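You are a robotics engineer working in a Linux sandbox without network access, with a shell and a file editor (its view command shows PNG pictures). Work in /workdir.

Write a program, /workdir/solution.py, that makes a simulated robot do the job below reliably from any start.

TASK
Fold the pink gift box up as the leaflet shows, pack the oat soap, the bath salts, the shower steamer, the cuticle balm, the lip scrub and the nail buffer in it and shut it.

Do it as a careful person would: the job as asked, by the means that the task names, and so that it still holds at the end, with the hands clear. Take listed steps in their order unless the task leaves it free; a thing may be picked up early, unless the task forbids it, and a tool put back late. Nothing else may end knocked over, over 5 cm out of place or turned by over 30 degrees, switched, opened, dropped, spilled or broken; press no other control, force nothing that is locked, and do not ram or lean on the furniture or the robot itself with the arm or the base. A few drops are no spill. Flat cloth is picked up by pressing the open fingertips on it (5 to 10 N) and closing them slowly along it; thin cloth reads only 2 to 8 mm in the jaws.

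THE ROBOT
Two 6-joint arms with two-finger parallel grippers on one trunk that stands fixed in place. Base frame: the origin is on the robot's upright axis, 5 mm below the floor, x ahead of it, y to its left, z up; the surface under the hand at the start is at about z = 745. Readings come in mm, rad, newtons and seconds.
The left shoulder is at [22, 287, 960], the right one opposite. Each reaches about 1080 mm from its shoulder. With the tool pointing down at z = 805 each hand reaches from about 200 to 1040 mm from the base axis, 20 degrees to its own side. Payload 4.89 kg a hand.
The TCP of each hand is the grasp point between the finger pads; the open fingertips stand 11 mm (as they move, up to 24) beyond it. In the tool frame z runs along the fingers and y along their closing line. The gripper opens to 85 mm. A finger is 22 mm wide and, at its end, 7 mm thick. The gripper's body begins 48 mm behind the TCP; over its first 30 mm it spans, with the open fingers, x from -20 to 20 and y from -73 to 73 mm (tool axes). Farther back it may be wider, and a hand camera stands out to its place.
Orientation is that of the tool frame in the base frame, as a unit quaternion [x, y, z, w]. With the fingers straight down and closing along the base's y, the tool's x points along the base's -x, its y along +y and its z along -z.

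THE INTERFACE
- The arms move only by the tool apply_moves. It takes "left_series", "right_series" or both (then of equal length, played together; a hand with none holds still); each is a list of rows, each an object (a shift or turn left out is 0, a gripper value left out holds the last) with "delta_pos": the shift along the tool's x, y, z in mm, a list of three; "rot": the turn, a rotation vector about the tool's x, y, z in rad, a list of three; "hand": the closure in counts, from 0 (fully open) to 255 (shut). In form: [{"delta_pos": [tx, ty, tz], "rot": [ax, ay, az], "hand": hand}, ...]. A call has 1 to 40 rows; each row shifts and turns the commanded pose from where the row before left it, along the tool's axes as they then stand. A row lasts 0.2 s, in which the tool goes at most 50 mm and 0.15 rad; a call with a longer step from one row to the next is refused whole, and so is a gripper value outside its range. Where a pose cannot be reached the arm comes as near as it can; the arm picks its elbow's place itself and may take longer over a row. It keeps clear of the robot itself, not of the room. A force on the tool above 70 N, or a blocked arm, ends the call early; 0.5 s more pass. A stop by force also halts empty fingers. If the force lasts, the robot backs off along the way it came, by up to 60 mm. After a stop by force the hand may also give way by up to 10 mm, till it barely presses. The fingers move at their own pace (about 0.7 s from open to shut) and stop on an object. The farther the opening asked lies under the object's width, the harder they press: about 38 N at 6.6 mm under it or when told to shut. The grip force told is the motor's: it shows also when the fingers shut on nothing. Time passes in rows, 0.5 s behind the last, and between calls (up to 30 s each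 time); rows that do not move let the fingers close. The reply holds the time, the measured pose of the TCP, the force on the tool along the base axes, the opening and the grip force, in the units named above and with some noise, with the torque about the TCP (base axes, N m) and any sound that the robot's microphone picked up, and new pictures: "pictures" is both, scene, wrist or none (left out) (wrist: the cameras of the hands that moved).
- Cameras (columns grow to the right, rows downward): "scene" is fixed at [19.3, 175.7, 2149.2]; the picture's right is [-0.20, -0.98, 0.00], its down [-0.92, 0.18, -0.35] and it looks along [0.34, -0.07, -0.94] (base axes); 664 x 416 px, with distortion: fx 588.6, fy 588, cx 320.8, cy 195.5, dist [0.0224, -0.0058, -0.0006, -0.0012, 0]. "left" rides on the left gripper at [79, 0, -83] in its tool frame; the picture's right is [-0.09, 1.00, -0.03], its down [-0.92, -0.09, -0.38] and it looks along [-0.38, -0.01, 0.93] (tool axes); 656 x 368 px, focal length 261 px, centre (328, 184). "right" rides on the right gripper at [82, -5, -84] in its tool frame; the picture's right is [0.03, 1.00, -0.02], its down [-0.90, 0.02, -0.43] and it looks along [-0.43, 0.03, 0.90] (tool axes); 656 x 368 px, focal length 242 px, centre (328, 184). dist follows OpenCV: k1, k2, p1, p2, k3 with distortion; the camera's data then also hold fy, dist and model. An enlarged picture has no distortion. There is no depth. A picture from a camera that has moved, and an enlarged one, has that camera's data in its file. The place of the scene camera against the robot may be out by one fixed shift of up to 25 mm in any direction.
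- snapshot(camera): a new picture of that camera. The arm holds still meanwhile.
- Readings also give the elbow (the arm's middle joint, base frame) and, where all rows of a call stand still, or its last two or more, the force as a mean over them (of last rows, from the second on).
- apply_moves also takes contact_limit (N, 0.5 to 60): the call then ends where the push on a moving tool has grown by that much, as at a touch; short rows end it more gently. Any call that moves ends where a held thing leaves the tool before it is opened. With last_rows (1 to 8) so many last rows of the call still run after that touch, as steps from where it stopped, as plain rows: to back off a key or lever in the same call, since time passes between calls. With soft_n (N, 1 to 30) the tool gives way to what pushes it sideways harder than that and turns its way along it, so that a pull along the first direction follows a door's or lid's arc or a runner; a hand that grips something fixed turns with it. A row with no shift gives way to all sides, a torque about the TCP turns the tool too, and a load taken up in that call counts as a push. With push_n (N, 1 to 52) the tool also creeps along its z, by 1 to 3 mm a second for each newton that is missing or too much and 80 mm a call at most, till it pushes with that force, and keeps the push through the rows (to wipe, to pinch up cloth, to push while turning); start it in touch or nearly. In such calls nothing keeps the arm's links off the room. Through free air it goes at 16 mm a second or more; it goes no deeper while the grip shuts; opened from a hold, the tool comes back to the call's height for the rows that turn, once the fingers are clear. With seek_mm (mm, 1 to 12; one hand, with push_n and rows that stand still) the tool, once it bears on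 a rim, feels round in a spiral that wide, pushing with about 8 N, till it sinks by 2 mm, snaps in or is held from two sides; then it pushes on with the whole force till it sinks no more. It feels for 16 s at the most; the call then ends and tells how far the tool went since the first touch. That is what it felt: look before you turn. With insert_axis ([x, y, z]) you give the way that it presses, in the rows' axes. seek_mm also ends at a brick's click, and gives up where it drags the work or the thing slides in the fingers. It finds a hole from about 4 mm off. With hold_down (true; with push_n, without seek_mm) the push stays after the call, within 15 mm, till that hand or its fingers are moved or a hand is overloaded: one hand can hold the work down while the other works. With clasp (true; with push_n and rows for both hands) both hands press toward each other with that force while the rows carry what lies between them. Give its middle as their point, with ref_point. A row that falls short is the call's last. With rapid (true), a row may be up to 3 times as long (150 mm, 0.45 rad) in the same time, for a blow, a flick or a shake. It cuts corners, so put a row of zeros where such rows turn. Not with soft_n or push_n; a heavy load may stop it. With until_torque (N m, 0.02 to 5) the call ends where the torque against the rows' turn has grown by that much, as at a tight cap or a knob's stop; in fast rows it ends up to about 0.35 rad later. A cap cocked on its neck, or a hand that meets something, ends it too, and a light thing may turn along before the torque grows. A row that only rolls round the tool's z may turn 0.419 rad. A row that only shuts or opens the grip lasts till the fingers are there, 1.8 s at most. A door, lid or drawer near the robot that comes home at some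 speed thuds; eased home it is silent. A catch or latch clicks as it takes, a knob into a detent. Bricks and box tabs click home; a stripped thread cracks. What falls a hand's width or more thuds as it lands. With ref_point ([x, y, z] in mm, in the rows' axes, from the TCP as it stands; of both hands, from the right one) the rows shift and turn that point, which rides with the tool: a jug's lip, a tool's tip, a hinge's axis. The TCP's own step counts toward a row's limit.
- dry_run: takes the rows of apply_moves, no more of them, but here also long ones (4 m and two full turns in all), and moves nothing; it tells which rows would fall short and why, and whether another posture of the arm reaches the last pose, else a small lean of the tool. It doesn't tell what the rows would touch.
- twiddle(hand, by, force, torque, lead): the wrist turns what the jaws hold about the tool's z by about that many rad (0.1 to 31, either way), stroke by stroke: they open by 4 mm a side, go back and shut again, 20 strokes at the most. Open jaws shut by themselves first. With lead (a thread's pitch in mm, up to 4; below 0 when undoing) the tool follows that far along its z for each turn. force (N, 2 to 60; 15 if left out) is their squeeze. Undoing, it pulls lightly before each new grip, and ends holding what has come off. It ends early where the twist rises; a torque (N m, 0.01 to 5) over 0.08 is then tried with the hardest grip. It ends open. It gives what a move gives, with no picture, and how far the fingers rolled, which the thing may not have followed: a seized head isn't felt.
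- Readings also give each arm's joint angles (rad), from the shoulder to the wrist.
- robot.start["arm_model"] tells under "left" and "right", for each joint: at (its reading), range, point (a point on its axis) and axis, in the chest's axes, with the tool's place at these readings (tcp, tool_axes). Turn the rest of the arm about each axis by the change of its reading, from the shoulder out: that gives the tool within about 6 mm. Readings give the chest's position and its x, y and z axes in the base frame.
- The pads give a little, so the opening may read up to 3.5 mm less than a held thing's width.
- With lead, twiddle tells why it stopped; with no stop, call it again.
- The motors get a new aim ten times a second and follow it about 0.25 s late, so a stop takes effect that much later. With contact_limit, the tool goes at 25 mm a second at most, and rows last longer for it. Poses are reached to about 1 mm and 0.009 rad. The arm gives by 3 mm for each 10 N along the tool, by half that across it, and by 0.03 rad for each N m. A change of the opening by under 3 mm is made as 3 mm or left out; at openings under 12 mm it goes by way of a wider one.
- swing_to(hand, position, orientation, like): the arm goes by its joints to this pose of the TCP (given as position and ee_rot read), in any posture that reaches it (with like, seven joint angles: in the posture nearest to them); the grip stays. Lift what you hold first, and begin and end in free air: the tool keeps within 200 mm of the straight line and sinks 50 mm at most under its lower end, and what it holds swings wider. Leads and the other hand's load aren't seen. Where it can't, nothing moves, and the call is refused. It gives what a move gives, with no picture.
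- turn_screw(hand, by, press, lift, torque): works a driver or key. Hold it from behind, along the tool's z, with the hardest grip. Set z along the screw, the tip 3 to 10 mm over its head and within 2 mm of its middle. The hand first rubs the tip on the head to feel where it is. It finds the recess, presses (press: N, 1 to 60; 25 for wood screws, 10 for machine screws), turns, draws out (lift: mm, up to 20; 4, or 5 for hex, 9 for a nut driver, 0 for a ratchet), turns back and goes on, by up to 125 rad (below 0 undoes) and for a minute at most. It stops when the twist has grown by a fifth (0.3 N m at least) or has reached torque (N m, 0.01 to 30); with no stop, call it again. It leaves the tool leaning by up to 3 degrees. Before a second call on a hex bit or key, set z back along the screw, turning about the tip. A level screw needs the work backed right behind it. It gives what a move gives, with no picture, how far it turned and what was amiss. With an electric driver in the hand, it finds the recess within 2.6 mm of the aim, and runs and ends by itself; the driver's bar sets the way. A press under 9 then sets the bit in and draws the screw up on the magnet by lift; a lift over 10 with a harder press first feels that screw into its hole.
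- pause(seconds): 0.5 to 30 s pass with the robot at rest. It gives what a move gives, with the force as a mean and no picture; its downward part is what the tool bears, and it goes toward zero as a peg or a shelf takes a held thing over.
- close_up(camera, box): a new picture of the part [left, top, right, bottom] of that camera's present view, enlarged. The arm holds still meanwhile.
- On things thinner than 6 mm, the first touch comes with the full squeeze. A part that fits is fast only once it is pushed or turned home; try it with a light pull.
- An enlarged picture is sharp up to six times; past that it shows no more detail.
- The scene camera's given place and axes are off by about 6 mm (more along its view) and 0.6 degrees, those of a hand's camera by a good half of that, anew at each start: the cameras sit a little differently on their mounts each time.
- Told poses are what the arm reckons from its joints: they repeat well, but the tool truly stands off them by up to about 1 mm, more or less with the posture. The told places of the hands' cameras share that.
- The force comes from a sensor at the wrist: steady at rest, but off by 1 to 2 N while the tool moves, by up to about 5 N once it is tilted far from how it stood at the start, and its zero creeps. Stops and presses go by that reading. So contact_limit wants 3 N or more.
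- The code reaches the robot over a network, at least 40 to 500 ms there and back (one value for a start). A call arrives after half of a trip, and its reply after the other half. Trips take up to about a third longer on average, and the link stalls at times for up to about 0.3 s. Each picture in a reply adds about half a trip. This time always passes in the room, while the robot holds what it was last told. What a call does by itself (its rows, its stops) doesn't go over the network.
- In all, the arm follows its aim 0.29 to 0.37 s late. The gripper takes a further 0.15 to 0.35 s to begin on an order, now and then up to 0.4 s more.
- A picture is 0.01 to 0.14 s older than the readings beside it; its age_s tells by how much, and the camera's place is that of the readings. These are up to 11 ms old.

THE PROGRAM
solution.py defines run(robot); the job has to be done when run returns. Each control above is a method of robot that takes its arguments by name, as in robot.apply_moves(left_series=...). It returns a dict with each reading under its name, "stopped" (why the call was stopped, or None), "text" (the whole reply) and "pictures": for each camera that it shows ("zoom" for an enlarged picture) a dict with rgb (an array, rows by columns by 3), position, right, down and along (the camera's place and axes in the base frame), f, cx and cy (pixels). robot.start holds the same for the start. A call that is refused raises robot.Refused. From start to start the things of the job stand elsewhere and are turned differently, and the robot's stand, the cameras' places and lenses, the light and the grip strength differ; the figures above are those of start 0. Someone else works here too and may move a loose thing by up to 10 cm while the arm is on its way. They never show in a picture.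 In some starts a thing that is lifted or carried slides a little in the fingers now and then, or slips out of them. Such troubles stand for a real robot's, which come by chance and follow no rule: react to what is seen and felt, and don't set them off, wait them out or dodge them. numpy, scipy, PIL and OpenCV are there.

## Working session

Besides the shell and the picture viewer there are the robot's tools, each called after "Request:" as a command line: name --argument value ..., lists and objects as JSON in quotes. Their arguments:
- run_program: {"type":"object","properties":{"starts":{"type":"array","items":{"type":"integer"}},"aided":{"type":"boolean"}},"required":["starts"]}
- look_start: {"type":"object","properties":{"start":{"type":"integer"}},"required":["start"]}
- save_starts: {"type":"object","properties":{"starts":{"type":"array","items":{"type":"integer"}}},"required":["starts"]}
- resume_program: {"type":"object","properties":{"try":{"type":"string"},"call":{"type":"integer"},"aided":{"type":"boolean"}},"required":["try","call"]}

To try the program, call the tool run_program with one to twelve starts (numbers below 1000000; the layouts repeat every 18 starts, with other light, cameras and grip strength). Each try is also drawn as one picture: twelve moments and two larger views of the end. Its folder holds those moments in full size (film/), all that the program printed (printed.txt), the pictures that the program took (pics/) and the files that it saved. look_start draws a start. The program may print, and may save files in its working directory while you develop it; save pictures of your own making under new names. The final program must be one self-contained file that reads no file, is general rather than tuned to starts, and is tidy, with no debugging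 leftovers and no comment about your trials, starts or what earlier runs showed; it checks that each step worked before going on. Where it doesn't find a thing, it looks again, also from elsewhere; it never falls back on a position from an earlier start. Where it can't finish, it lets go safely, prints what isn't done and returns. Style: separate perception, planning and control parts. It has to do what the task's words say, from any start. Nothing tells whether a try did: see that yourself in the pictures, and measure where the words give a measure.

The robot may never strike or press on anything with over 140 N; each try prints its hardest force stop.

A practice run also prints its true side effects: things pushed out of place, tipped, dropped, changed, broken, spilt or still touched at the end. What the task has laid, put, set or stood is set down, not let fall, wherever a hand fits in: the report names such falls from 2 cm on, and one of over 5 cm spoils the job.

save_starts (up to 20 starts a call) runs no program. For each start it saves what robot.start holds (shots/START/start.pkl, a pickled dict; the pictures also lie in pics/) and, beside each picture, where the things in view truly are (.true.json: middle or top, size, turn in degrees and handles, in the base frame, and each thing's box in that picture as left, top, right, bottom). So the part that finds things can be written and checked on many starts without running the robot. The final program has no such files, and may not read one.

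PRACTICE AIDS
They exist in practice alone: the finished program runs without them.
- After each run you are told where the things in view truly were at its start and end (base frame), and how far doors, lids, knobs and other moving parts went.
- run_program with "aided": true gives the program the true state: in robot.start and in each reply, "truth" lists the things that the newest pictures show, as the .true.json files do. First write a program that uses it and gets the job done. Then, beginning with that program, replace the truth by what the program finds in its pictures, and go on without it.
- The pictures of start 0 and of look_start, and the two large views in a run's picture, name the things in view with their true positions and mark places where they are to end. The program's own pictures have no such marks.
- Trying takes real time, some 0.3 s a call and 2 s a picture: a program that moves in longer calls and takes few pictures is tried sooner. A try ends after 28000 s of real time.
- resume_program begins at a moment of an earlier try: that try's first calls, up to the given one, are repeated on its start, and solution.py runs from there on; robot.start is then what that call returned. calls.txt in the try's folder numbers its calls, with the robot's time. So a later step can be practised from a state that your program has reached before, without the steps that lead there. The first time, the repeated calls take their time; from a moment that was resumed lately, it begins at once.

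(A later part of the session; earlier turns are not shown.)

```bash
cd /workdir && ls runs | tail -15 && wc -l src/*.py && ls runs/078_start2009 && grep -n -i "front\|jam" runs/078_start2009/log.txt | head -60
```

```text
076_start2015
076_start2027
077_start1998
077_start2011
077_start21
078_start2005
078_start2009
078_start2010
078_start2011
078_start2020
078_start2026
078_start2027
078_start2028
078_start2032
078_start2042
  268 src/a_model.py
  333 src/b_perception.py
  211 src/c_motions.py
  442 src/d_planning.py
  330 src/e_control.py
  403 src/f_job.py
   95 src/z_dev.py
 2082 total
calls.txt
film
film.png
log.txt
looks.pkl
pics
printed.txt
solution.py
states.pkl
trace.txt
38:150@371 done: turn the front ears in
40:150@371 FrontLift right m20 hold[ 0. -6.] to90/35 cam180
74:293@619 setback: the front wall jammed
87:331@697 setback: the front wall jammed
100:369@772 setback: the front wall jammed
102:372@779 not done, because the inner wall did not click home: fold the front wall over the ears; turn the back ears in; fold the back wall; fold the lid's wings and tuck flap; pack the things; shut the lid; leave the box well on the table
```

```bash
cd /workdir && cat src/f_job.py
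```

```text
# ============================================================================= job

TRIES = 4
BASE = Box.flat(0, 0, 0, 0)                 # for a hand that works in the base frame
OVER_THINGS = 40 + GRIP_HEIGHT              # the fingertips' heights while they carry a thing
OVER_WALLS = RIM + 14 + GRIP_HEIGHT
GATE = -HALF_Y - 55                         # from here, before the front wall, a thing is lifted over it


class Bench:
    """The arms at the table, and what is known of the box and of the things round it."""

    def __init__(self, robot):
        self.arms = Arms(robot)
        self.mounts = {hand: np.zeros(6) for hand in HANDS}
        self.box = Box.flat(550.0, 200.0, 742.0, 0.0)
        self.room = Room.around(self.box)
        self.things = {}                    # those still to be packed
        self.packed = []                    # the rims of the others, in the box's frame
        self.grip = None                    # the pose in which the last thing was taken
        self.busy = set()
        self.failed = []                    # the plans that went wrong

    def travel(self, hand, goal, height=None):
        """Take a hand over everything, or at that height, to a pose; the other hand makes way if it is free."""
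        level = self.room.level + height if height else max(self.box.bounds()[1][2], self.room.level + RIM) + 25
        other = OTHER[hand]
        for last_try in (False, False, True):
            path, clearance = route(self.room, hand, self.arms.aim[hand], goal, level, self.arms.pose(other))
            if clearance < AMPLE and not self.busy:
                self.busy = {hand}
                self.park(other)
                self.busy = set()
                path, clearance = route(self.room, hand, self.arms.aim[hand], goal, level, self.arms.pose(other))
            if clearance <= 0:
                raise Setback(f"the {hand} hand has no free way")
            try:
                return self.arms.move({hand: path}, rest=1)
            except Setback:
                if last_try:
                    raise

    def park(self, hand):
        if np.linalg.norm(self.arms.aim[hand].p - self.room.rest(hand).p) > 20:
            self.travel(hand, self.room.rest(hand))

    def hands_up(self):
        """Let go, and lift the hands off the box, the higher one first."""
        self.busy = set()
        for hand in sorted(HANDS, key=lambda name: -self.arms.aim[name].p[2]):
            aim = self.arms.aim[hand]
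            lacking = self.room.level + RIM + 15 - aim.point()[2]
            if lacking > 10:
                self.arms.move({hand: [aim.raised(lacking)]}, step=20)

    def view(self, hand):
        return View(hand, self.arms.picture(hand), self.mounts[hand], self.box)

    def look(self, hand, target, height, yaw=0, pitch=12):
        self.travel(hand, viewpoint(self.room, hand, target, height, yaw, pitch))
        return self.view(hand)

    def find_blank(self):
        level = self.room.level
        self.arms.move({hand: [aim.raised(max(0, level + 370 - aim.p[2])).opened(0)]
                        for hand, aim in self.arms.aim.items()})
        self.arms.move({hand: [self.room.rest(hand)] for hand in HANDS})
        for x, y in ((550, 200), (400, 200), (720, 200), (550, 0), (550, 400)):
            view = self.look("left", vec(x, y, level), 500)
            box = search_box(view, Box.flat(x, y, level, 0), 350, range(-60, 61, 3))
            fit = fit_outline([view], box, {"x": 30, "y": 30, "z": 10, "yaw": 5})
            if fit.good:
                self.box, self.room = fit.box, Room.around(fit.box)
                return view
        raise Failure("the blank is not in sight")

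    def survey(self):
        """Find the blank and the things, feel the table's level and learn how the cameras sit."""
        first = self.find_blank()
        self.perform(Task([Way(hand, Probe()) for hand in HANDS]), self.feel_level)
        for _ in range(TRIES):
            middle = self.box.point((0, 60, 0))
            views = [self.look("left", middle, 360, yaw) for yaw in (-80, 0, 80)]
            views += [self.look("right", self.box.point((-30, -60, 0)), 360, yaw) for yaw in (90, 0, -50)]
            box = search_box(views[1], self.box, 130, range(-30, 31, 2))
            fit = fit_outline(views, box, {"x": 30, "y": 30, "yaw": 5}, self.mounts)
            if fit.good and fit.share > 0.85:
                break
        else:
            raise Failure("the views of the blank do not agree")
        self.box, self.mounts = fit.box, fit.mounts
        views.append(first)
        self.room = Room.around(self.box)._replace(near=near_edge(views, self.box), far=free_depth(views, self.box))
        self.look_for(list(KINDS))

    def feel_level(self, hand, probe):
        self.box["z"] += hand.touch(probe.at(0), 14) - CARD
        self.room = Room.around(self.box)

    def look_for(self, names):
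        """Find these things, which lie beside the box or have fallen into it, from one place after another."""
        found = {}
        self.park("left")
        for shift in ((0, 0), (-90, 0), None, (90, 0), (0, 180), (0, -180)):
            known = [thing.top for thing in (found or self.things).values()] or [self.box.origin - (0, 350, 0)]
            target = vec(*np.mean(known, axis=0)[:2] + shift, self.room.level) if shift else self.box.origin
            views = [self.look("right", target + aside, 380, yaw)
                     for aside, yaw in (((70, 0, 0), 90), ((0, -70, 0), 0))]
            for name, thing in find_things(views, list(KINDS), target, self.room.level + BOARD, 240).items():
                if name in names:
                    found[name] = max(thing, found.get(name, thing), key=lambda t: t.score)
            if len(found) == len(names):
                self.things = found
                self.room = self.room._replace(things=np.array([thing.top for thing in found.values()]))
                return
        raise Failure(f"not in sight: {', '.join(sorted({*names} - {*found}))}")

    def sight(self, thing, radius=25):
        """The thing as the right hand's camera shows it now, if it is near the expected place."""
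        level = thing.top[2] - thing.kind.height
        return find_things([self.view("right")], [thing.name], thing.top, level, radius, 0.4).get(thing.name)

    def inspect(self, y=0, **sought):
        """Look at the box from above its spine, to renew its place and folds; `sought` folds may lie in a range."""
        for aside, height, yaw in ((0, 340, 0), (0, 380, -60), (-60, 440, 40)):
            target = self.box.point((aside, y, 0))
            self.park("right")
            view = self.look("left", target, height, self.box["yaw"] + yaw, 20)
            fit = locate(view, self.box, sought)
            if fit.good:
                moved, self.box = np.linalg.norm(fit.box.origin - self.box.origin), fit.box
                if moved < 30:
                    return
        raise Failure("the box is not to be made out")

    def confirm(self, hand, strict=False):
        """Make sure, from where that hand is, that the box has not been moved, or else only a little."""
        rocked = self.box["floor"] > 0
        fit = fit_outline([self.view(hand)], self.box, {"x": 6, "y": 6, "yaw": 1.5, "floor": 5 if rocked else 0.1})
        shifted = fit.good and np.linalg.norm(fit.box.origin - self.box.origin) > 6
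        if fit.share < 0.4 or (strict and shifted):
            raise Setback("the box is not where it was")
        if shifted or (fit.good and rocked):
            self.box = fit.box

    def plan(self, task):
        return plan_task(self.room, self.box, shunning(task, self.failed))

    def perform(self, task, work, check=False):
        """Have one hand hold the box down, if the task asks for it, and the other do the work."""
        way, hold, margin = plan = self.plan(task)
        holder = OTHER[way.hand]
        if margin < -AMPLE:
            raise Failure("the hands have no room")
        try:
            if hold:
                self.travel(holder, self.box.pose(hold.pose.raised(RIM + 15 + 3 * self.box["back wall"])))
                self.busy.add(holder)
                if hold.force:
                    self.hold_down(Hand(self.arms, self.box, Way(holder, None)), hold)
            else:
                self.park(holder)
            self.travel(way.hand, self.box.pose(way.poses()[0]))
            self.busy.add(way.hand)
            if check:
                self.confirm(way.hand)
            work(Hand(self.arms, self.box, way), way.motion)
        except Setback:
            self.failed.append(plan)
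            self.arms.move({way.hand: [self.arms.aim[way.hand].opened(20)]}, rest=2)
            raise
        finally:
            self.hands_up()

    def hold_down(self, hand, hold):
        height = hand.touch(hold.pose, 3)
        if height > 5:
            raise Setback(f"the {hand.name} hand came down on something")
        hand.press(hold.pose.raised(height), hold.force)
        if hold.pose.point()[1] > HALF_Y:
            self.box = self.box.but(LID_FLAT)


class Job(Bench):
    """The steps of the job; each one looks at its result and tries again if need be."""

    def attempt(self, task, work):
        """Do a task once, sliding the box first if it is out of reach; tells whether all went as planned."""
        try:
            if self.plan(task).margin < 0:
                self.make_room([task])
            self.perform(task, work, check=True)
            return True
        except Setback as setback:
            print(f"setback: {setback}")
            return False

    def make_room(self, tasks):
        standing = [side for side in SIDES if self.box[f"{side} wall"] > 75]
        place = plan_place(self.room, self.box, tasks) if standing else self.box
        if place == self.box:
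            return
        ways = [way._replace(cost=way.cost - comfort(self.room, way.hand, way.poses(), [place]).min())
                for way in pinch_task(standing, (0, -45, 45)).ways]
        holds = board_holds(self.box, self.things.values()) if self.under_board() else []
        try:
            self.perform(Task(ways, holds), partial(pinch_wall, place=place), check=True)
            self.box = place
        except Setback as setback:
            print(f"setback: {setback}")
        self.inspect()
        if holds:
            self.look_for(list(self.things))

    def under_board(self):
        return self.room.apart(self.box) < BOARD_RIM / 2 and self.box["front wall"] < 10

    def fold(self, name, wanted, plan, y=0, along=()):
        """Fold a panel till it rests between the wanted angles; `plan` gives the task and the work for a try."""
        for _ in range(TRIES):
            before = self.box
            done = self.attempt(*plan(self.box[name]))
            self.box = self.box.but({key: before[key] for key in LID_FLAT})
            if done:
                self.box = self.box.but({name: np.mean(wanted), **dict(along)})
            self.inspect(y, **{name: (-40, 0) if "ear" in name else (0, wanted[1])})
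            if wanted[0] <= self.box[name] <= wanted[1]:
                return
        raise Failure(f"the {name} rests at {self.box[name]:.0f} degrees")

    def fold_sides(self):
        def ease(side):
            ear = self.box.point((SIDES[side] * (HALF_X + HEIGHT / 2), -HALF_Y - HEIGHT / 2, 0))
            return self.plan(wall_task(side)).margin + min(*np.linalg.norm(self.room.things - ear, axis=1), 90)

        first, second = sorted(SIDES, key=ease, reverse=True)
        try:
            self.fold_side(first)
        except Failure as reason:
            print(f"setback: {reason}")
            first, second = second, first
            self.fold_side(first)
        ears = [ear_task(*ear) for ear in itertools.product(SIDES, ENDS)]
        self.make_room([wall_task(second), front_task(), roll_task(), *ears])
        self.fold_side(second)

    def fold_side(self, side):
        self.fold(f"{side} wall", (86, 100), lambda start: (wall_task(side), partial(fold_flap, start=start, dwell=18)),
                  along={f"{side} {end} ear": SPLAY for end in ENDS})

    def fold_ears(self, end):
        for side in ("far", "near"):
            self.fold(f"{side} {end} ear", (60, 120), lambda start: (ear_task(side, end, start), turn_ear), 70 * ENDS[end])

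    def square_sides(self):
        for side in SIDES:
            self.fold(f"{side} wall", (87, 92.5), lambda start: (pinch_task([side], [-50]), pinch_wall))

    def fold_front(self):
        self.fold("front wall", (29, 55), lambda start: (front_task(start), lift_edge))
        for _ in range(TRIES):
            self.square_sides()
            self.attempt(roll_task(), roll_front)
            if self.arms.clicks:
                self.box = self.box.but(LATCHED)
                self.inspect()
                return
            self.inspect(-60, **{"front wall": (20, 90), "wall top": (0, 90), "inner wall": (0, 90)})
        raise Failure("the inner wall did not click home")

    def fold_back(self):
        self.make_room([tip_task(), wing_task("near"), wing_task("far"), tuck_task(), pack_task(), shut_task()])
        self.fold("back wall", (10, 34), lambda start: (tip_task(), pinch_wall), 200)

    def fold_lid_flaps(self):
        for side in ("far", "near"):
            self.fold(f"{side} wing", (87, 101),
                      lambda start: (wing_task(side), partial(fold_flap, start=start, dwell=12)), 220)
        self.fold("tuck flap", (60, 82), lambda start: (tuck_task(), partial(fold_flap, start=start, dwell=2 * (start > 8))), 220)

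    def transfer(self, name):
        others = [thing for thing in self.things.values() if thing.name != name]
        return plan_transfer(self.room, self.box, self.things[name], others, self.packed)

    def pack_thing(self, name):
        """Take a thing to its slot, looking at it before the grip, in the grip and where it is set down."""
        hand, pick = Hand(self.arms, BASE, Way("right", None)), self.transfer(name).pick
        self.travel("right", pick.shifted(-75 * pick.R[:, 2]), OVER_WALLS)
        thing = self.sight(self.things[name])
        if not thing:
            raise Setback("it is not where it was")
        self.things[name] = thing
        pick, put, *_ = self.transfer(name)
        self.grip = take_hold(hand, pick, thing.kind)
        if np.linalg.norm((self.sight(thing, 45) or thing).top - thing.top) > 11:
            hand.move(self.grip, rest=2)
            raise Setback("it was gripped by its end")
        hand.move(self.grip.raised(34).opened(0), step=12)
        if not self.arms.holds("right"):
            raise Setback("it slipped out")
        self.carry_in(hand, put.opened(0))
        put_down(hand, put, -self.box.axes[:, 0])
        meant = thing._replace(top=self.box.point(next_slot(self.packed, thing) + (0, 0, thing.kind.height)))
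        self.things[name] = self.sight(meant) or meant
        if self.things[name] is meant:
            raise Setback("it is not where it was put")

    def carry_in(self, hand, put):
        """Carry the held thing low up to the tray, make sure of the tray's place and lift the thing over its wall."""
        gate = put.shifted((GATE - self.box.local(put.p)[1]) * self.box.axes[:, 1])
        height = OVER_THINGS if self.box.local(self.grip.p)[1] < GATE else OVER_WALLS
        self.travel("right", gate.raised(height - GRIP_HEIGHT), height)
        self.confirm("left", strict=True)
        hand.move(gate.raised(OVER_WALLS - GRIP_HEIGHT), put.raised(OVER_WALLS - GRIP_HEIGHT), put.raised(35), step=35)

    def put_back(self):
        if self.arms.holds("right"):
            self.travel("right", self.grip.raised(35).opened(0), OVER_WALLS)
            put_down(Hand(self.arms, BASE, Way("right", None)), self.grip, np.zeros(3))

    def tick_off(self, set_down):
        """Count as packed what was just set down well in the tray, and what lies there out of the fingers' reach."""
        for name, thing in list(self.things.items()):
            rim = self.box.local(thing.rim()[0])
            astray = np.linalg.norm((rim.mean(axis=0) - next_slot(self.packed, thing))[:2])
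            tidy = name == set_down and clear_of_flaps(rim) and (astray < 12 or len(self.things) == 1)
            if in_tray(self.box, thing) and (tidy or self.transfer(name).free == 0):
                self.packed.append(rim)
                del self.things[name]

    def pack(self):
        self.look_for(list(KINDS))
        setbacks = dict.fromkeys(KINDS, 0)
        for _ in range(len(KINDS) + 2 * TRIES):
            name = max(self.things, key=lambda n: (100 * in_tray(self.box, self.things[n])
                                                   + self.transfer(n).score - 15 * setbacks[n]))
            try:
                self.pack_thing(name)
                self.tick_off(name)
            except Setback as setback:
                print(f"setback with the {name}: {setback}")
                setbacks[name] += 1
                self.put_back()
                self.hands_up()
                self.inspect()
                self.look_for(list(self.things))
                self.tick_off(None)
            if not self.things:
                return
        raise Failure(f"not packed: {', '.join(self.things)}")

    def shut(self):
        self.inspect(60)
        for _ in range(TRIES):
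            if self.attempt(shut_task(self.box["lid"]), shut_lid):
                self.box = self.box.but({"back wall": 90, "lid": 90, "tuck flap": 90})
            self.inspect(200, **{"back wall": (10, 90), "lid": (0, 90), "tuck flap": (0, 90)})
            if self.box["back wall"] + self.box["lid"] > 174:
                return
        raise Failure("the lid springs open")

    def push_back(self):
        for _ in range(TRIES):
            corners = self.box.point([(-HALF_X, y, 0) for y in (-HALF_Y, HALF_Y)])
            overhang = -self.room.inside(corners).min()
            if overhang < 0:
                return
            self.attempt(push_task(overhang + 15), push_box)
            self.inspect()
        raise Failure("the box hangs over the table's edge")

    def steps(self):
        return [("find the blank and the things", self.survey),
                ("fold the side walls up", self.fold_sides),
                ("turn the front ears in", partial(self.fold_ears, "front")),
                ("fold the front wall over the ears", self.fold_front),
                ("turn the back ears in", partial(self.fold_ears, "back")),
                ("fold the back wall", self.fold_back),
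                ("fold the lid's wings and tuck flap", self.fold_lid_flaps),
                ("pack the things", self.pack),
                ("shut the lid", self.shut),
                ("leave the box well on the table", self.push_back)]

    def withdraw(self):
        self.put_back()
        self.hands_up()
        for hand in HANDS:
            self.park(hand)


def run(robot):
    job = Job(robot)
    steps = job.steps()
    try:
        while steps:
            steps[0][1]()
            print(f"done: {steps.pop(0)[0]}")
    except (Failure, robot.Refused) as reason:
        print(f"not done, because {reason}: {'; '.join(name for name, _ in steps)}")
    try:
        job.withdraw()
    except (Failure, robot.Refused) as reason:
        print(f"the hands stay where they are, because {reason}")
```

```bash
cd /workdir && cat src/e_control.py
```

```text
# ========================================================================= control

GIVE = vec(0.15, 0.15, 0.3)         # how far the arm gives for each newton, along the tool's axes
MOST_ROWS = 40
STANDOFF = 6.0                      # a fingertip comes down so far from where it starts to feel for an edge
HOVER = 0.25                        # and keeps so far over the table's height as felt through the card


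class Setback(Failure):
    """A motion did not go as planned; it is worth looking and trying again."""


def nearest_on_line(start, goal, point):
    way = goal.p - start.p
    return Pose(start.p + way * ((point - start.p) @ way) / max(way @ way, 1e-9), goal.R)


class Arms:
    """Both arms, with the poses that they were last told to keep."""

    def __init__(self, robot):
        self.robot, self.reading = robot, robot.start
        self.aim = {hand: self.pose(hand) for hand in HANDS}
        self.asked_gap = dict.fromkeys(HANDS, OPEN)
        self.clicks = 0

    def pose(self, hand):
        return Pose(vec(*self.reading[f"{hand}_position"]),
                    Rotation.from_quat(self.reading[f"{hand}_ee_rot"]).as_matrix())

    def force(self, hand):
        return vec(*self.reading[f"{hand}_ft_force"])

    def gap(self, hand):
        return self.reading[f"{hand}_finger_gap"]

    def holds(self, hand):
        return self.asked_gap[hand] == 0 and self.gap(hand) > 12

    def picture(self, hand):
        return self.robot.snapshot(camera=hand)["pictures"][hand]

    def wait(self, seconds):
        self.reading = self.robot.pause(seconds=seconds)

    def move(self, paths, step=45, swing=8.4, rest=0, limit=None):
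        """Follow the paths and rest some rows. With a limit, tell whether such a push ended the move."""
        tracks = {hand: track + track[-1:] * rest for hand, track in waypoints(self.aim, paths, step, swing).items()}
        hitches = 0
        while any(tracks.values()):
            starts = dict(self.aim)
            stopped = self._send({hand: track[:MOST_ROWS] for hand, track in tracks.items()}, limit)
            done = MOST_ROWS
            if stopped:
                self._take_up_again(tracks)
                harmless = "held thing" in stopped or any(f"({hand} hand)" in stopped for hand in {*HANDS} - {*tracks})
                if limit and "as was asked" in stopped:
                    for hand, track in tracks.items():
                        self.aim[hand] = nearest_on_line(starts[hand], track[-1], self.aim[hand].p)
                    return True
                hitches += 1
                if not harmless or hitches > 4:
                    raise Setback(stopped)
                row = re.search(r"row (\d+)", stopped)
                done = int(row[1]) - 1 if row else min(MOST_ROWS, *map(len, tracks.values())) - 1
            tracks = {hand: track[done:] for hand, track in tracks.items()}
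        self._check_arrival(paths)
        return False

    def _check_arrival(self, hands):
        """A row out of reach leaves the arm keeping another pose than it was told."""
        def astray(hand):
            offsets = [self.pose(hand).point(at) - self.aim[hand].point(at) for at in ((0, 0, 0), CAMERA)]
            return np.linalg.norm(offsets, axis=1).max() > 4 + 0.7 * np.linalg.norm(self.force(hand))

        if any(map(astray, hands)):
            self.wait(0.5)
        short = {hand: self.pose(hand) for hand in hands if astray(hand)}
        if short:
            self.aim.update(short)
            raise Setback("an arm fell short of its goal")

    def _send(self, tracks, limit):
        arguments = {"contact_limit": limit} if limit else {}
        for hand, track in tracks.items():
            arguments[f"{hand}_series"] = [self._row(hand, pose) for pose in track]
        self.reading = self.robot.apply_moves(**arguments)
        self.clicks += self.reading["text"].count("click")
        return self.reading["stopped"]

    def _row(self, hand, pose):
        aim, row = self.aim[hand], {}
        shift, by = (pose.p - aim.p) @ aim.R, Rotation.from_matrix(aim.R.T @ pose.R).as_rotvec()
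        if max(*abs(shift), *abs(by)) > 1e-6:
            row.update(delta_pos=shift.tolist(), rot=by.tolist())
        if pose.gap not in (None, aim.gap):
            row["hand"], self.asked_gap[hand] = round(255 * (1 - pose.gap / OPEN)), pose.gap
        self.aim[hand] = pose if "hand" in row else pose.opened(aim.gap)
        return row

    def _take_up_again(self, moved):
        """A stop makes both arms keep their measured poses, so a hand that pressed has to press anew."""
        before, self.aim = self.aim, {hand: self.pose(hand) for hand in HANDS}
        for hand in HANDS:
            if hand not in moved and np.linalg.norm(before[hand].p - self.aim[hand].p) > 2:
                self.move({hand: [before[hand]]}, step=3)


class Hand:
    """One hand at work on the box, with poses and forces in the box's frame."""

    def __init__(self, arms, box, way):
        self.arms, self.box, self.way, self.name = arms, box, way, way.hand
        self.zero = arms.force(self.name)

    def in_base(self, pose):
        return self.box.pose(self.way.pose(pose))

    def move(self, *poses, **how):
        return self.arms.move({self.name: [self.in_base(pose) for pose in poses]}, **how)

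    def ease(self, *poses):
        """Go slowly where nothing should be in the way."""
        if self.move(*poses, limit=7):
            raise Setback(f"the {self.name} hand met something")

    def force(self):
        return (self.arms.force(self.name) - self.zero) @ self.box.axes

    def beyond(self, pose):
        """From that pose to where the hand is."""
        return self.box.local(self.arms.pose(self.name).p) - pose.p

    def touch(self, pose, spare):
        """Feel for a surface, slowly within `spare` of the pose's height; gives how far over that it lies."""
        if not (self.move(pose.raised(spare), limit=7) or self.move(pose.raised(-spare - 4), step=1.8, limit=4)):
            raise Setback(f"the {self.name} hand felt nothing under it")
        return self.beyond(pose)[2]

    def press(self, pose, force):
        """From a pose in touch, press straight down with that force."""
        for gain in (1, 1.5, 1.5):
            excess = self.force() - (0, 0, force)
            if np.linalg.norm(excess) < 0.2 * force:
                break
            pose = pose.shifted(pose.R @ (gain * GIVE * (excess @ pose.R)))
            self.move(pose, step=3)


def feel_card(hand, motion):
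    """The table's height, felt through the card: close to the shoulder the arm judders on the bare table."""
    flat = motion.on_edge(36, 0, CARD)
    hand.move(flat.raised(12), flat.raised(3), step=25)
    for depth in range(1, 5):
        hand.move(flat.raised(-depth), step=1)
        if hand.force()[2] > 3.5:
            height = hand.beyond(flat)[2]
            hand.move(flat.raised(12))
            return height
    raise Setback("the card does not lie on the table")


def push_edge(hand, motion, push, hover):
    """Bring the fingertip, hovering at that height, against the card's edge till it pushes hard enough to lift it."""
    z, touches, down = hover + 1.4, 0, 0
    hand.move(motion.on_edge(push - STANDOFF, 0, z), motion.on_edge(push - 2, 0, z), step=2)
    while push < 10 and touches < 6:
        excess = hand.beyond(motion.on_edge(push, 0, hover))[2]
        z += 0.35 * (down - 0.5) if down > 1.5 else -0.7 * excess
        hand.move(motion.on_edge(push, 0, z), step=2.4)
        ahead, down = hand.force() @ motion.outward, hand.force()[2]
        if ahead > motion.force - 1.2:
            return push, z
        touches += ahead > 4
        push += np.clip((motion.force - ahead) / 3, 0.7, 2)
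    return (push, z) if touches == 6 else None


def follow_edge(hand, motion, push, z):
    """Carry the edge along its arc at an even push; tells whether it stayed on the finger far enough."""
    for start, end in zip(motion.stages, motion.stages[1:]):
        outward = motion.on_edge(0, start, 0).p - motion.on_edge(1, start, 0).p
        more = np.clip((motion.force - hand.force() @ outward) / 4, -1.5, 1.5) if start else 0
        shares = np.linspace(0, 1, 2 + max(1, int((end - start) / 6)))[1:]
        hand.move(*[motion.on_edge(push + more * s, start + (end - start) * s, z) for s in shares],
                  step=2.4 + start / 20)
        push += more
        carried = np.linalg.norm(hand.force()) > 2.5 and hand.force() @ outward > 1.5
        if not carried:
            break
    else:
        hand.arms.wait(motion.dwell)
    hand.move(motion.on_edge(push - 15, end, z))
    return carried or start >= motion.enough


def lift_edge(hand, motion):
    """Lift a flat panel by its edge; gives how far that edge lay from where it was expected."""
    hand.move(motion.on_edge(-9, 0, 14), rest=2)
    hand.zero = hand.arms.force(hand.name)
    start, hover = -5.0, feel_card(hand, motion) + HOVER
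    for _ in range(8):
        hand.move(motion.on_edge(start - STANDOFF - 2, 0, 12), motion.on_edge(start - STANDOFF, 0, hover + 3), step=25)
        pushing = push_edge(hand, motion, start, hover)
        if pushing:
            offset = hand.beyond(motion.on_edge(0, 0, 0))
            if follow_edge(hand, motion, *pushing):
                return motion.outward * (offset @ motion.outward) + (0, 0, max(offset[2], -1))
            start = -2 - offset @ motion.outward
        else:
            start, hover = max(start - 4, -12), hover - 0.15
    raise Setback("the card's edge kept slipping off the finger")


def fold_flap(hand, flap, start, dwell):
    if start < 8:
        flap = flap._replace(hinge=flap.hinge + lift_edge(hand, flap))
    hand.move(*flap.nearing(), step=25, rest=1)
    hand.move(*flap.folding(), rest=2)
    if dwell:
        hand.arms.wait(dwell)
    hand.move(*flap.leaving())


def turn_ear(hand, fork):
    hand.ease(fork.at(fork.start, 50))
    hand.move(fork.at(fork.start, 5), rest=1)
    hand.move(*fork.turning(fork.start, OVERFOLD))
    hand.arms.wait(14)
    hand.move(*fork.turning(OVERFOLD, 90))
    hand.move(fork.at(90, 20), fork.at(90, 20).raised(55))


def pinch_wall(hand, pinch, place=None):
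    """Take a side wall, which sets it upright; tip the tray or slide the box by it, and let go."""
    hand.ease(pinch.at(36))
    hand.move(pinch.at(8), rest=1)
    hand.move(pinch.at(0), rest=3)
    if pinch.tipping:
        hand.move(*pinch.tipped(), rest=5)
        hand.move(*pinch.tipped()[::-1])
    if place:
        hand.box = place
        hand.move(pinch.at(0), step=15, swing=3)
    hand.move(pinch.at(36), rest=1)
    hand.move(pinch.at(36).raised(65))


def roll_front(hand, roll):
    hand.move(*roll.raising(), step=15)
    for leg in roll.rolling():
        hand.move(*leg, step=6, swing=4.6, rest=1)
        if np.linalg.norm(hand.force()) > 28:
            raise Setback("the front wall jammed")
    hand.move(roll.leaving(15), rest=3)
    hand.move(roll.leaving(80))
    latch_front(hand, roll)


def latch_front(hand, roll):
    """Press on the wall's top, harder each time, till both tabs of the inner wall have clicked home."""
    hand.move(roll.latching().raised(22), rest=3)
    resting = roll.latching().raised(hand.touch(roll.latching(), 3))
    for force in (12, 25, 45):
        hand.press(resting, force)
        hand.move(resting)
        if hand.arms.clicks >= 2:
            break
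    hand.move(roll.latching().raised(30))


def take_hold(hand, pick, kind):
    """Feel the ground on both sides of a thing and grip it; gives the pose that it was gripped in."""
    hand.move(pick.raised(60))
    for gap in (pick.gap, pick.gap - 8):
        hand.move(pick.raised(35).opened(gap))
        ground = hand.touch(pick.raised(FINGER * abs(pick.R[2, 0]) - GRIP_HEIGHT).opened(gap), 6)
        if ground <= 6:
            break
    else:
        raise Setback("a finger came down on something")
    grip = pick.raised(ground).opened(gap)
    hand.move(grip, step=5)
    hand.move(grip.opened(0), rest=2)
    if not 0.8 * kind.height < hand.arms.gap(hand.name) < 1.25 * kind.width:
        hand.move(grip, rest=2)
        raise Setback("the grip was amiss")
    return grip


def put_down(hand, put, back):
    """Lower the held thing a little way back from its place, move it there just over the ground and let go."""
    for distance in (6, 16, 26):
        entry = put.shifted(distance * back).opened(0)
        hand.move(entry.raised(35), step=15)
        if not hand.arms.holds(hand.name):
            raise Setback("the thing slipped out")
        ground = hand.touch(entry, 5)
        if ground < 14:
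            hand.move(entry.raised(ground + 1.5), put.raised(ground + 1).opened(0), step=4)
            hand.move(put.raised(ground + 1).opened(hand.arms.gap(hand.name) + 10), rest=2)
            hand.move(put.raised(70).opened(None), step=20)
            return
        hand.move(entry.raised(35), step=15)
    raise Setback("the thing came down on something")


def push_box(hand, push):
    _, beside, *stroke = push.poses()
    hand.ease(beside)
    hand.move(*stroke, step=5)


def shut_lid(hand, shut):
    guide = Hand(hand.arms, hand.box, Way(OTHER[hand.name], shut))
    rim = guide.touch(shut.guide(30), 3)
    guide.move(shut.guide(30, 2.8).raised(rim), step=2)
    hand.move(*shut.raising(), step=25)
    hand.move(shut.raising()[-1], *shut.swinging(), step=15)
    for angle, tilt in shut.tucking():
        hand.arms.move({hand.name: [hand.in_base(shut.on_lid(angle))],
                        guide.name: [guide.in_base(shut.guide(tilt, 2.8).raised(rim))]}, swing=4.6)
    guide.move(shut.guide(26).shifted((0, -3, 3)), shut.guide(26).shifted((0, -50, 30)))
    for angle in (83, 88, 90):
        hand.move(shut.on_lid(angle), step=4)
        if np.linalg.norm(hand.force()) > 12:
            break
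    hand.arms.wait(12)
    hand.move(shut.on_lid(90).raised(60), step=15)
```

```bash
cd /workdir && cat src/c_motions.py; sed -n 1,104p runs/078_start2009/log.txt | cut -c1-220
```

```text
# =============================================================== planning: motions
# Each motion is a set of tool poses in the box's frame; poses() lists the ones
# that decide about reach and room, beginning with the one it starts from.

class Probe:
    """The shut fingertips feel for the middle of the floor."""

    @staticmethod
    def at(z):
        return tool((0, 0, z), rz(0), gap=0)

    def poses(self):
        return [self.at(25), self.at(0)]


class Flap(NamedTuple):
    """The side of one finger lifts a flap's edge a little by friction, the other finger steps in lower
    and lifts it on. Then the shut fingers get under the flap and lay it over."""
    hinge: np.ndarray
    outward: np.ndarray
    depth: float
    end: float
    force, dwell, enough = 6.2, 1, 28
    stages = (0, 5.5, 7, 9, 17, 28)

    def on_edge(self, push, angle, z):
        gap, half, sense = 20, 17, np.sign(-self.outward[0] * self.hinge[1]) or 1
        roll, yaw = np.interp(angle, (5.5, 7), (1, -6)), np.interp(angle, (7, 9), (4, -4))
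        out = (self.depth - push) * cos(angle) + half * abs(sin(yaw))
        z += (self.depth - push) * sin(angle) + half * sin(roll)
        rotation = rz(bearing(-self.outward) + sense * yaw) @ rx(sense * roll) @ ry(1.2)
        return tool(self.hinge + out * self.outward + (0, 0, z), rotation, (-FINGER, 0, tip_reach(gap)), gap)

    def at(self, out, z):
        return tool(self.hinge + out * self.outward + (0, 0, z), rz(bearing(-self.outward)), (-FINGER, 0, TIP), 0)

    def nearing(self):
        return [self.at(self.depth + 12, 12), self.at(self.depth + 9, 4)]

    def folding(self):
        edge, radius, half = self.depth - 3, self.depth - FINGER, CARD / 2
        under = [self.at(edge + 5, 0.7), self.at(edge, 1), self.at(edge, 2)]
        up = [self.at(edge * cos(a), edge * sin(a) - 3 - 0.03 * a) for a in range(15, 56, 10)]
        over = [self.at(radius * cos(a) + half * sin(a), radius * sin(a) + half * (1 - cos(a)))
                for a in np.linspace(75, self.end, 6)]
        return under + up + over

    def leaving(self):
        radius = self.depth - FINGER
        return [self.at(-radius / 2, radius), self.at(10, self.depth + 12)]

    def poses(self):
        return [self.on_edge(-9, 0, 80), self.on_edge(-12, 0, 0), self.on_edge(0, self.enough, 0),
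                self.folding()[-1], *self.leaving()]


class FrontLift(NamedTuple):
    """The side of the shut fingers lifts the front panels by friction on their side edge."""
    outward: np.ndarray
    end: float
    force, dwell = 8.5, 6

    @property
    def enough(self):
        return self.end - 20

    @property
    def stages(self):
        return [a for a in (0, 4, 12, 22, 36, 56, 76) if a < self.end] + [self.end]

    def on_edge(self, push, angle, z):
        sx = self.outward[0]
        point = (sx * (92 - push), -HALF_Y - 88 * cos(angle), 88 * sin(angle) + z)
        return tool(point, rz(-3.5 * sx) @ ry(-0.5 * sx), (sx * FINGER, 7, TIP), 0)

    def poses(self):
        return [self.on_edge(-9, 0, 80)] + [self.on_edge(-12, a, 0) for a in (0, self.end / 2, self.end)]


class Fork(NamedTuple):
    """The barely open fingers straddle an ear and turn it about its upright crease."""
    sx: int
    sy: int
    start: float

    def at(self, angle, gap):
        along = vec(-self.sx * sin(angle), self.sy * cos(angle), 0)
        return tool(vec(self.sx * HALF_X, self.sy * 87, 25) + 50 * along, rz(bearing(-self.sx * along)), gap=gap)

    def turning(self, start, end):
        return [self.at(a, 5) for a in np.linspace(start, end, 2 + int(abs(end - start) / 18))]

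    def poses(self):
        return [self.at(self.start, 50).raised(55), self.at(self.start, 50), *self.turning(self.start, OVERFOLD),
                self.at(90, 20).raised(55)]


class Pinch(NamedTuple):
    """The fingers take a standing side wall by its faces."""
    sx: int
    y: float
    tilt: float = 0.0
    tipping: float = 0.0

    def at(self, gap):
        return tool((self.sx * HALF_X, self.y, 18 + 0.14 * abs(self.tilt)), rx(self.tilt) @ rz(-90), gap=gap)

    def tipped(self):
        """The tray rolls back over the crease of the back wall, which slides in under it."""
        grip, crease = self.at(0), vec(0, HALF_Y, CARD / 2)
        return [Pose(crease + rx(-a) @ (grip.p - crease) + (0, -2 * HALF_Y * (1 - cos(a)), min(a / 10, CARD)),
                     rx(-a) @ grip.R, 0) for a in np.arange(0, self.tipping + 1, 8)]

    def poses(self):
        return [self.at(36).raised(65), *self.tipped()]


class Roll:
    """The fingers raise the front wall, press its top flat and pinch the inner wall in."""

    @staticmethod
    def at(y, z, tilt, gap=0, finger=1):
        return tool((0, y - HALF_Y, z), rx(tilt), (0, finger * gap / 2, tip_reach(gap)), gap)

    def on_top(self, angle, press):
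        out = CARD / 2 - press + 7 * sin(max(0, 35 - angle))
        return self.at(15 * sin(angle) - out * cos(angle), 52.5 + 15 * cos(angle) + out * sin(angle),
                       min(55, 90 - angle))

    def raising(self):
        arc = [self.at(-radius * cos(a), radius * sin(a), tilt)
               for a, radius, tilt in ((30, 87, 45), (45, 85, 55), (60, 78, 55), (75, 72, 55))]
        return [self.at(-115, 60, 45), self.at(-108, 28, 45), self.at(-85, 26, 45), *arc, self.on_top(0, 0)]

    def rolling(self):
        flat = [self.on_top(a, press) for a, press in ((20, 1), (35, 2), (55, 3), (72, 4), (90, 4))]
        down = [self.at(y, z, tilt, gap, -1) for y, z, tilt, gap in
                ((-5, 40, 10, 36), (-1.5, 30, 5, 32), (-1.5, 18, 0, 28), (-1.5, 9, 0, 26))]
        pinch = [self.at(-1.5, z, 0, gap, -1) for z, gap in ((11, 21), (13, 16), (15, 12), (16, 5), (13, 5))]
        return [flat] + [[pose] for pose in (self.at(32, 52.5, -3, 42), *down, *pinch)]

    def leaving(self, z):
        return self.at(-8, z, 0, 20, -1)

    def latching(self):
        return self.at(6.5, RIM, 0)

    def poses(self):
        return [self.at(-115, 100, 45), *self.raising()[1::2], *[leg[-1] for leg in self.rolling()[:6]]]


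class Shut(NamedTuple):
    """One hand swings the lid over while the other's fingertip guides the tuck flap in."""
    start: float

    @staticmethod
    def at(y, z, tilt=25):
        return tool((0, y, z), rx(-tilt) @ rz(-90), (-FINGER, 0, TIP), 0)

    @staticmethod
    def guide(tilt, press=0):
        return tool((0, -HALF_Y - CARD / 2 + press * tilt / 120, RIM - press), rx(tilt) @ rz(90), (1, 0, TIP), 0)

    def raising(self):
        if self.start > 30:
            return [self.on_lid(self.start - 15).raised(30), self.on_lid(self.start - 15)]
        arc = [self.at(HALF_Y + 205 * cos(a), 205 * sin(a)) for a in (12, 25, 40, 60, 80, 90)]
        return [self.at(350, 140), self.at(350, 12), self.at(300, 12), *arc]

    def swinging(self):
        return [self.on_lid(a) for a in (10, 20, 30, 40, 50, 58) if a > self.start - 15]

    def tucking(self):
        """The lid's angles, and how far the guiding finger leans at each."""
        return [(a, tilt) for a, tilt in ((60, 20), (63, 12), (68, 10), (73, 14), (78, 26)) if a > self.start - 15]

    def on_lid(self, angle):
        return self.at(HALF_Y - 125 * sin(angle) + cos(angle), HEIGHT + 125 * cos(angle) + sin(angle),
                       min(38, 25 + angle / 4))

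    def poses(self):
        return self.raising() + self.swinging()[1::2]


class Push(NamedTuple):
    """The open fingers push the shut box away from the robot by its near wall."""
    distance: float

    @staticmethod
    def at(push):
        return tool((push - HALF_X, 0, 18), rz(0), (-FINGER, 0, tip_reach(60)), 60)

    def poses(self):
        return [self.at(-15).raised(RIM), self.at(-15), self.at(self.distance), self.at(self.distance - 15)]


ROWS = {-27: ("oat soap", "bath salts", "cuticle balm"), 31: ("nail buffer", "shower steamer", "lip scrub")}
ROW_END = 80.0          # beyond this the lid's wings come down
GRIP_HEIGHT = 7.0       # of the fingertips, over a thing's foot


class Carry(NamedTuple):
    """The hand, leaning about its closing line, sets things down in the tray."""
    tilt: float

    def at(self, foot, yaw, gap):
        return tool(foot + vec(0, 0, GRIP_HEIGHT), rz(yaw) @ ry(-self.tilt), (0, 0, tip_reach(gap)), gap)

    def poses(self):
        return [self.at(vec(x, y, 0), 0, 45) for x in (-60, 60) for y in ROWS]

0@0 STEP 0
4@6 Probe left m20
7@13   touch left 0.4
25@49   things balm:0.75[3,2] soap:0.70[1,0] buffer:0.62[1,1] steamer:0.60[0,0] salts:0.59[-1,1] scrub:0.55[0,0]
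25@49 survey at[420,266,-2] err[-0.1,-0.9,0.0] z733.5 [420.0, 267.0, 734.0] {'left': array([-0.1, -0.5,  0.1,  1.9, -4. , -1.7]), 'right': array([-0.3, -0.4, -0. , -0.5, -0.9, -7.2])} far158
25@49 done: find the blank and the things
25@49 STEP 1
25@49 Flap right flip m1 hold[ 0. 29.] to90/35 cam180
28@62   touch left -1.8
30@64   press [-3.  2. 36.]
32@68   confirm 91 0.94 ['err[-0.1,-0.0,-0.3]']
52@92   lift True push1.4 z0.1
60@125 look 276 0.99 at[420,266,-2] err[-0.2,-1.2,-0.1] fw=93/93 ffe=-28/-28 fbe=-26/-28
60@125 Pinch left m20
62@147   confirm 120 0.89 ['err[2.9,1.7,-0.1]']
70@162 look 289 0.99 at[419,306,14] err[0.3,-1.1,-0.0] ffe=-29/-28 fbe=-26/-28
70@162 Flap right m-2 hold[-10.  65.] to-0/20 cam180
73@171   touch left 0.1
74@173   press [-4. -1. 29.]
76@177   confirm 92 1.00 ['err[0.4,-0.7,-0.0]']
97@201   lift True push4.5 z0.4
105@233 look 314 0.99 at[421,307,14] err[0.3,-0.9,-0.1] nw=92/92 nfe=-23/-22 nbe=-20 ffe=-29/-28 fbe=-26/-28
105@233 done: fold the side walls up
105@233 STEP 2
105@233 Pinch left m20
107@242   confirm 104 0.78 ['err[4.8,0.6,-1.4]']
115@257 look 293 0.99 at[421,307,-2] err[-0.3,-1.1,-0.2] nfe=-23/-22 nbe=-20 ffe=-29/-28 fbe=-26/-28
115@257 Fork right m19 hold[ -66. -161.] to-135/35 cam135
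118@267   touch left -1.8
120@269   press [-4. -0. 31.]
122@273   confirm 128 0.97 ['err[-0.1,-0.7,-0.5]']
132@315 look 228 0.95 at[421,306,-2] err[-0.2,-1.2,-0.1] nfe=-23/-22 nbe=-20 fw=88/87 fbe=-26
132@315 Fork left m20 hold[  70. -159.] to-90/35 cam180
135@325   touch right -1.8
138@329   press [-1. -4. 29.]
140@333   confirm 51 0.98 ['err[1.1,-2.1,-0.1]']
150@371 look 246 0.91 at[421,308,-2] err[-0.1,0.1,-0.1] nw=86/86 nfe=97/90 nbe=-21 fw=88/87 ffe=98/89 fbe=-27
150@371 done: turn the front ears in
150@371 STEP 3
150@371 FrontLift right m20 hold[ 0. -6.] to90/35 cam180
153@379   touch left -1.7
155@381   press [-3.  3. 32.]
157@384   confirm 83 0.98 ['err[-0.9,0.9,0.3]']
177@412   lift False push3.6 z0.6
193@441   lift True push5.0 z1.2
197@449 look 270 0.97 at[422,306,-1] err[0.2,-1.0,-0.1] fw=52/50 nw=86/86 nfe=103/90 nbe=-20 fw=88/87 ffe=103/90 fbe=-26/-28
197@449 Pinch left m20
199@453   confirm 56 0.90 ['err[2.3,-2.5,-0.3]']
206@466 look 273 0.97 at[422,306,-1] err[-0.1,-0.9,-0.1] fw=52/50 nfe=104/90 nbe=-20 fw=88/87 ffe=108/90 fbe=-26/-28
206@466 Pinch left m20
208@470   confirm 59 0.76 ['err[2.7,-1.6,-0.5]']
215@483 look 262 0.97 at[421,306,-1] err[-0.1,-1.3,-0.1] fw=52/50 nfe=105/90 nbe=-20 ffe=109/90 fbe=-26/-28
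215@483 Roll right m20 hold[ 0. 29.] to90/35 cam180
218@491   touch left -1.5
220@493   press [-3.  2. 35.]
222@497   confirm 184 0.94 ['err[-0.7,-1.3,0.0]']
232@516   STOP stopped in row 2 (right hand): the held thing left the tool; the commanded pose is now the measured one
242@529   touch right -0.1
245@532   press [-0. -0. 10.]
249@536   press [-1. -0. 22.]
252@540   press [-5. -5. 41.]
258@550 look 179 0.83 at[422,303,-1] err[-0.2,-2.9,0.0] fw=72/52 wt=9/58 iw=10/53 nfe=105/90 nbe=-19 ffe=109/89 fbe=-25/-28
258@550 Pinch left m20
260@554   confirm 39 0.49 ['err[3.1,-12.4,-0.1]']
267@568 look 234 0.91 at[422,305,-1] err[-0.1,-1.0,0.0] fw=75/52 wt=12/58 iw=13/53 nfe=105/90 nbe=-20 ffe=109/89 fbe=-26/-28
267@568 Pinch left m20
269@572   confirm 45 0.62 ['err[0.1,-2.4,-0.0]']
276@586 look 233 0.91 at[422,305,-1] err[-0.2,-1.4,0.0] fw=74/52 wt=12/58 iw=14/53 nfe=105/90 nbe=-20 ffe=109/89 fbe=-26/-28
276@586 Roll right m20 hold[ 0. 29.] to90/35 cam180
279@593   touch left -1.7
281@596   press [-2.  2. 32.]
283@599   confirm 122 0.82 ['err[-0.5,-1.1,-0.1]']
290@615   STOP stopped in row 2 (right hand): the held thing left the tool; the commanded pose is now the measured one
293@619 setback: the front wall jammed
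296@626 look 243 0.98 at[422,304,-1] err[-0.1,-2.4,-0.2] fw=56/52 wt=50/59 iw=43/35 nfe=105/92 nbe=-19 ffe=109/92 fbe=-25/-28
296@626 Pinch left m20
298@630   confirm 89 0.79 ['err[2.7,-1.8,-0.1]']
305@643 look 343 0.99 at[422,304,-1] err[-0.1,-1.3,-0.1] fw=54/52 wt=52/59 iw=42/35 nfe=105/92 nbe=-20 ffe=109/92 fbe=-26/-28
305@643 Pinch left m20
307@647   confirm 98 0.85 ['err[0.2,-2.1,0.2]']
314@660 look 345 0.99 at[422,304,-1] err[-0.4,-1.3,-0.2] fw=54/52 wt=53/59 iw=41/35 nfe=105/92 nbe=-20 ffe=109/92 fbe=-26/-28
314@660 Roll right flip m20 hold[ 0. 58.] to90/20 cam180
317@668   touch left -1.3
319@670   press [-2.  1. 30.]
321@676   confirm 155 0.91 ['err[0.3,2.7,-0.2]']
328@692   STOP stopped in row 2 (right hand): the held thing left the tool; the commanded pose is now the measured one
331@697 setback: the front wall jammed
334@704 look 278 0.98 at[422,303,-1] err[0.1,-2.6,-0.1] fw=56/52 wt=46/62 iw=42/26 nfe=105/92 nbe=-19 ffe=109/92 fbe=-25/-28
334@704 Pinch left m20
336@708   confirm 104 0.83 ['err[2.7,-1.0,-0.1]']
343@722 look 308 0.98 at[422,304,-1] err[-0.1,-1.3,-0.2] fw=56/52 wt=46/62 iw=40/26 nfe=105/92 nbe=-20 ffe=109/92 fbe=-26/-28
343@722 Pinch left m20
345@725   confirm 84 0.80 ['err[0.3,-1.6,0.1]']
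352@739 look 337 0.98 at[422,305,-1] err[-0.4,-1.4,0.1] fw=55/52 wt=48/62 iw=38/26 nfe=105/92 nbe=-20 ffe=109/92 fbe=-26/-28
352@739 Roll right m20 hold[-5. 60.] to45/20 cam135
355@747   touch left -1.1
357@749   press [-1.  0. 34.]
359@753   confirm 172 0.94 ['err[-0.6,-1.6,-0.1]']
366@768   STOP stopped in row 2 (right hand): the held thing left the tool; the commanded pose is now the measured one
369@772 setback: the front wall jammed
372@779 look 264 0.97 at[422,304,-1] err[-0.4,-2.3,0.1] fw=56/52 wt=46/62 iw=45/28 nfe=105/92 nbe=-19 ffe=109/92 fbe=-25/-28
372@779 not done, because the inner wall did not click home: fold the front wall over the ears; turn the back ears in; fold the back wall; fold the lid's wings and tuck flap; pack the things; shut the lid; leave the box 
```

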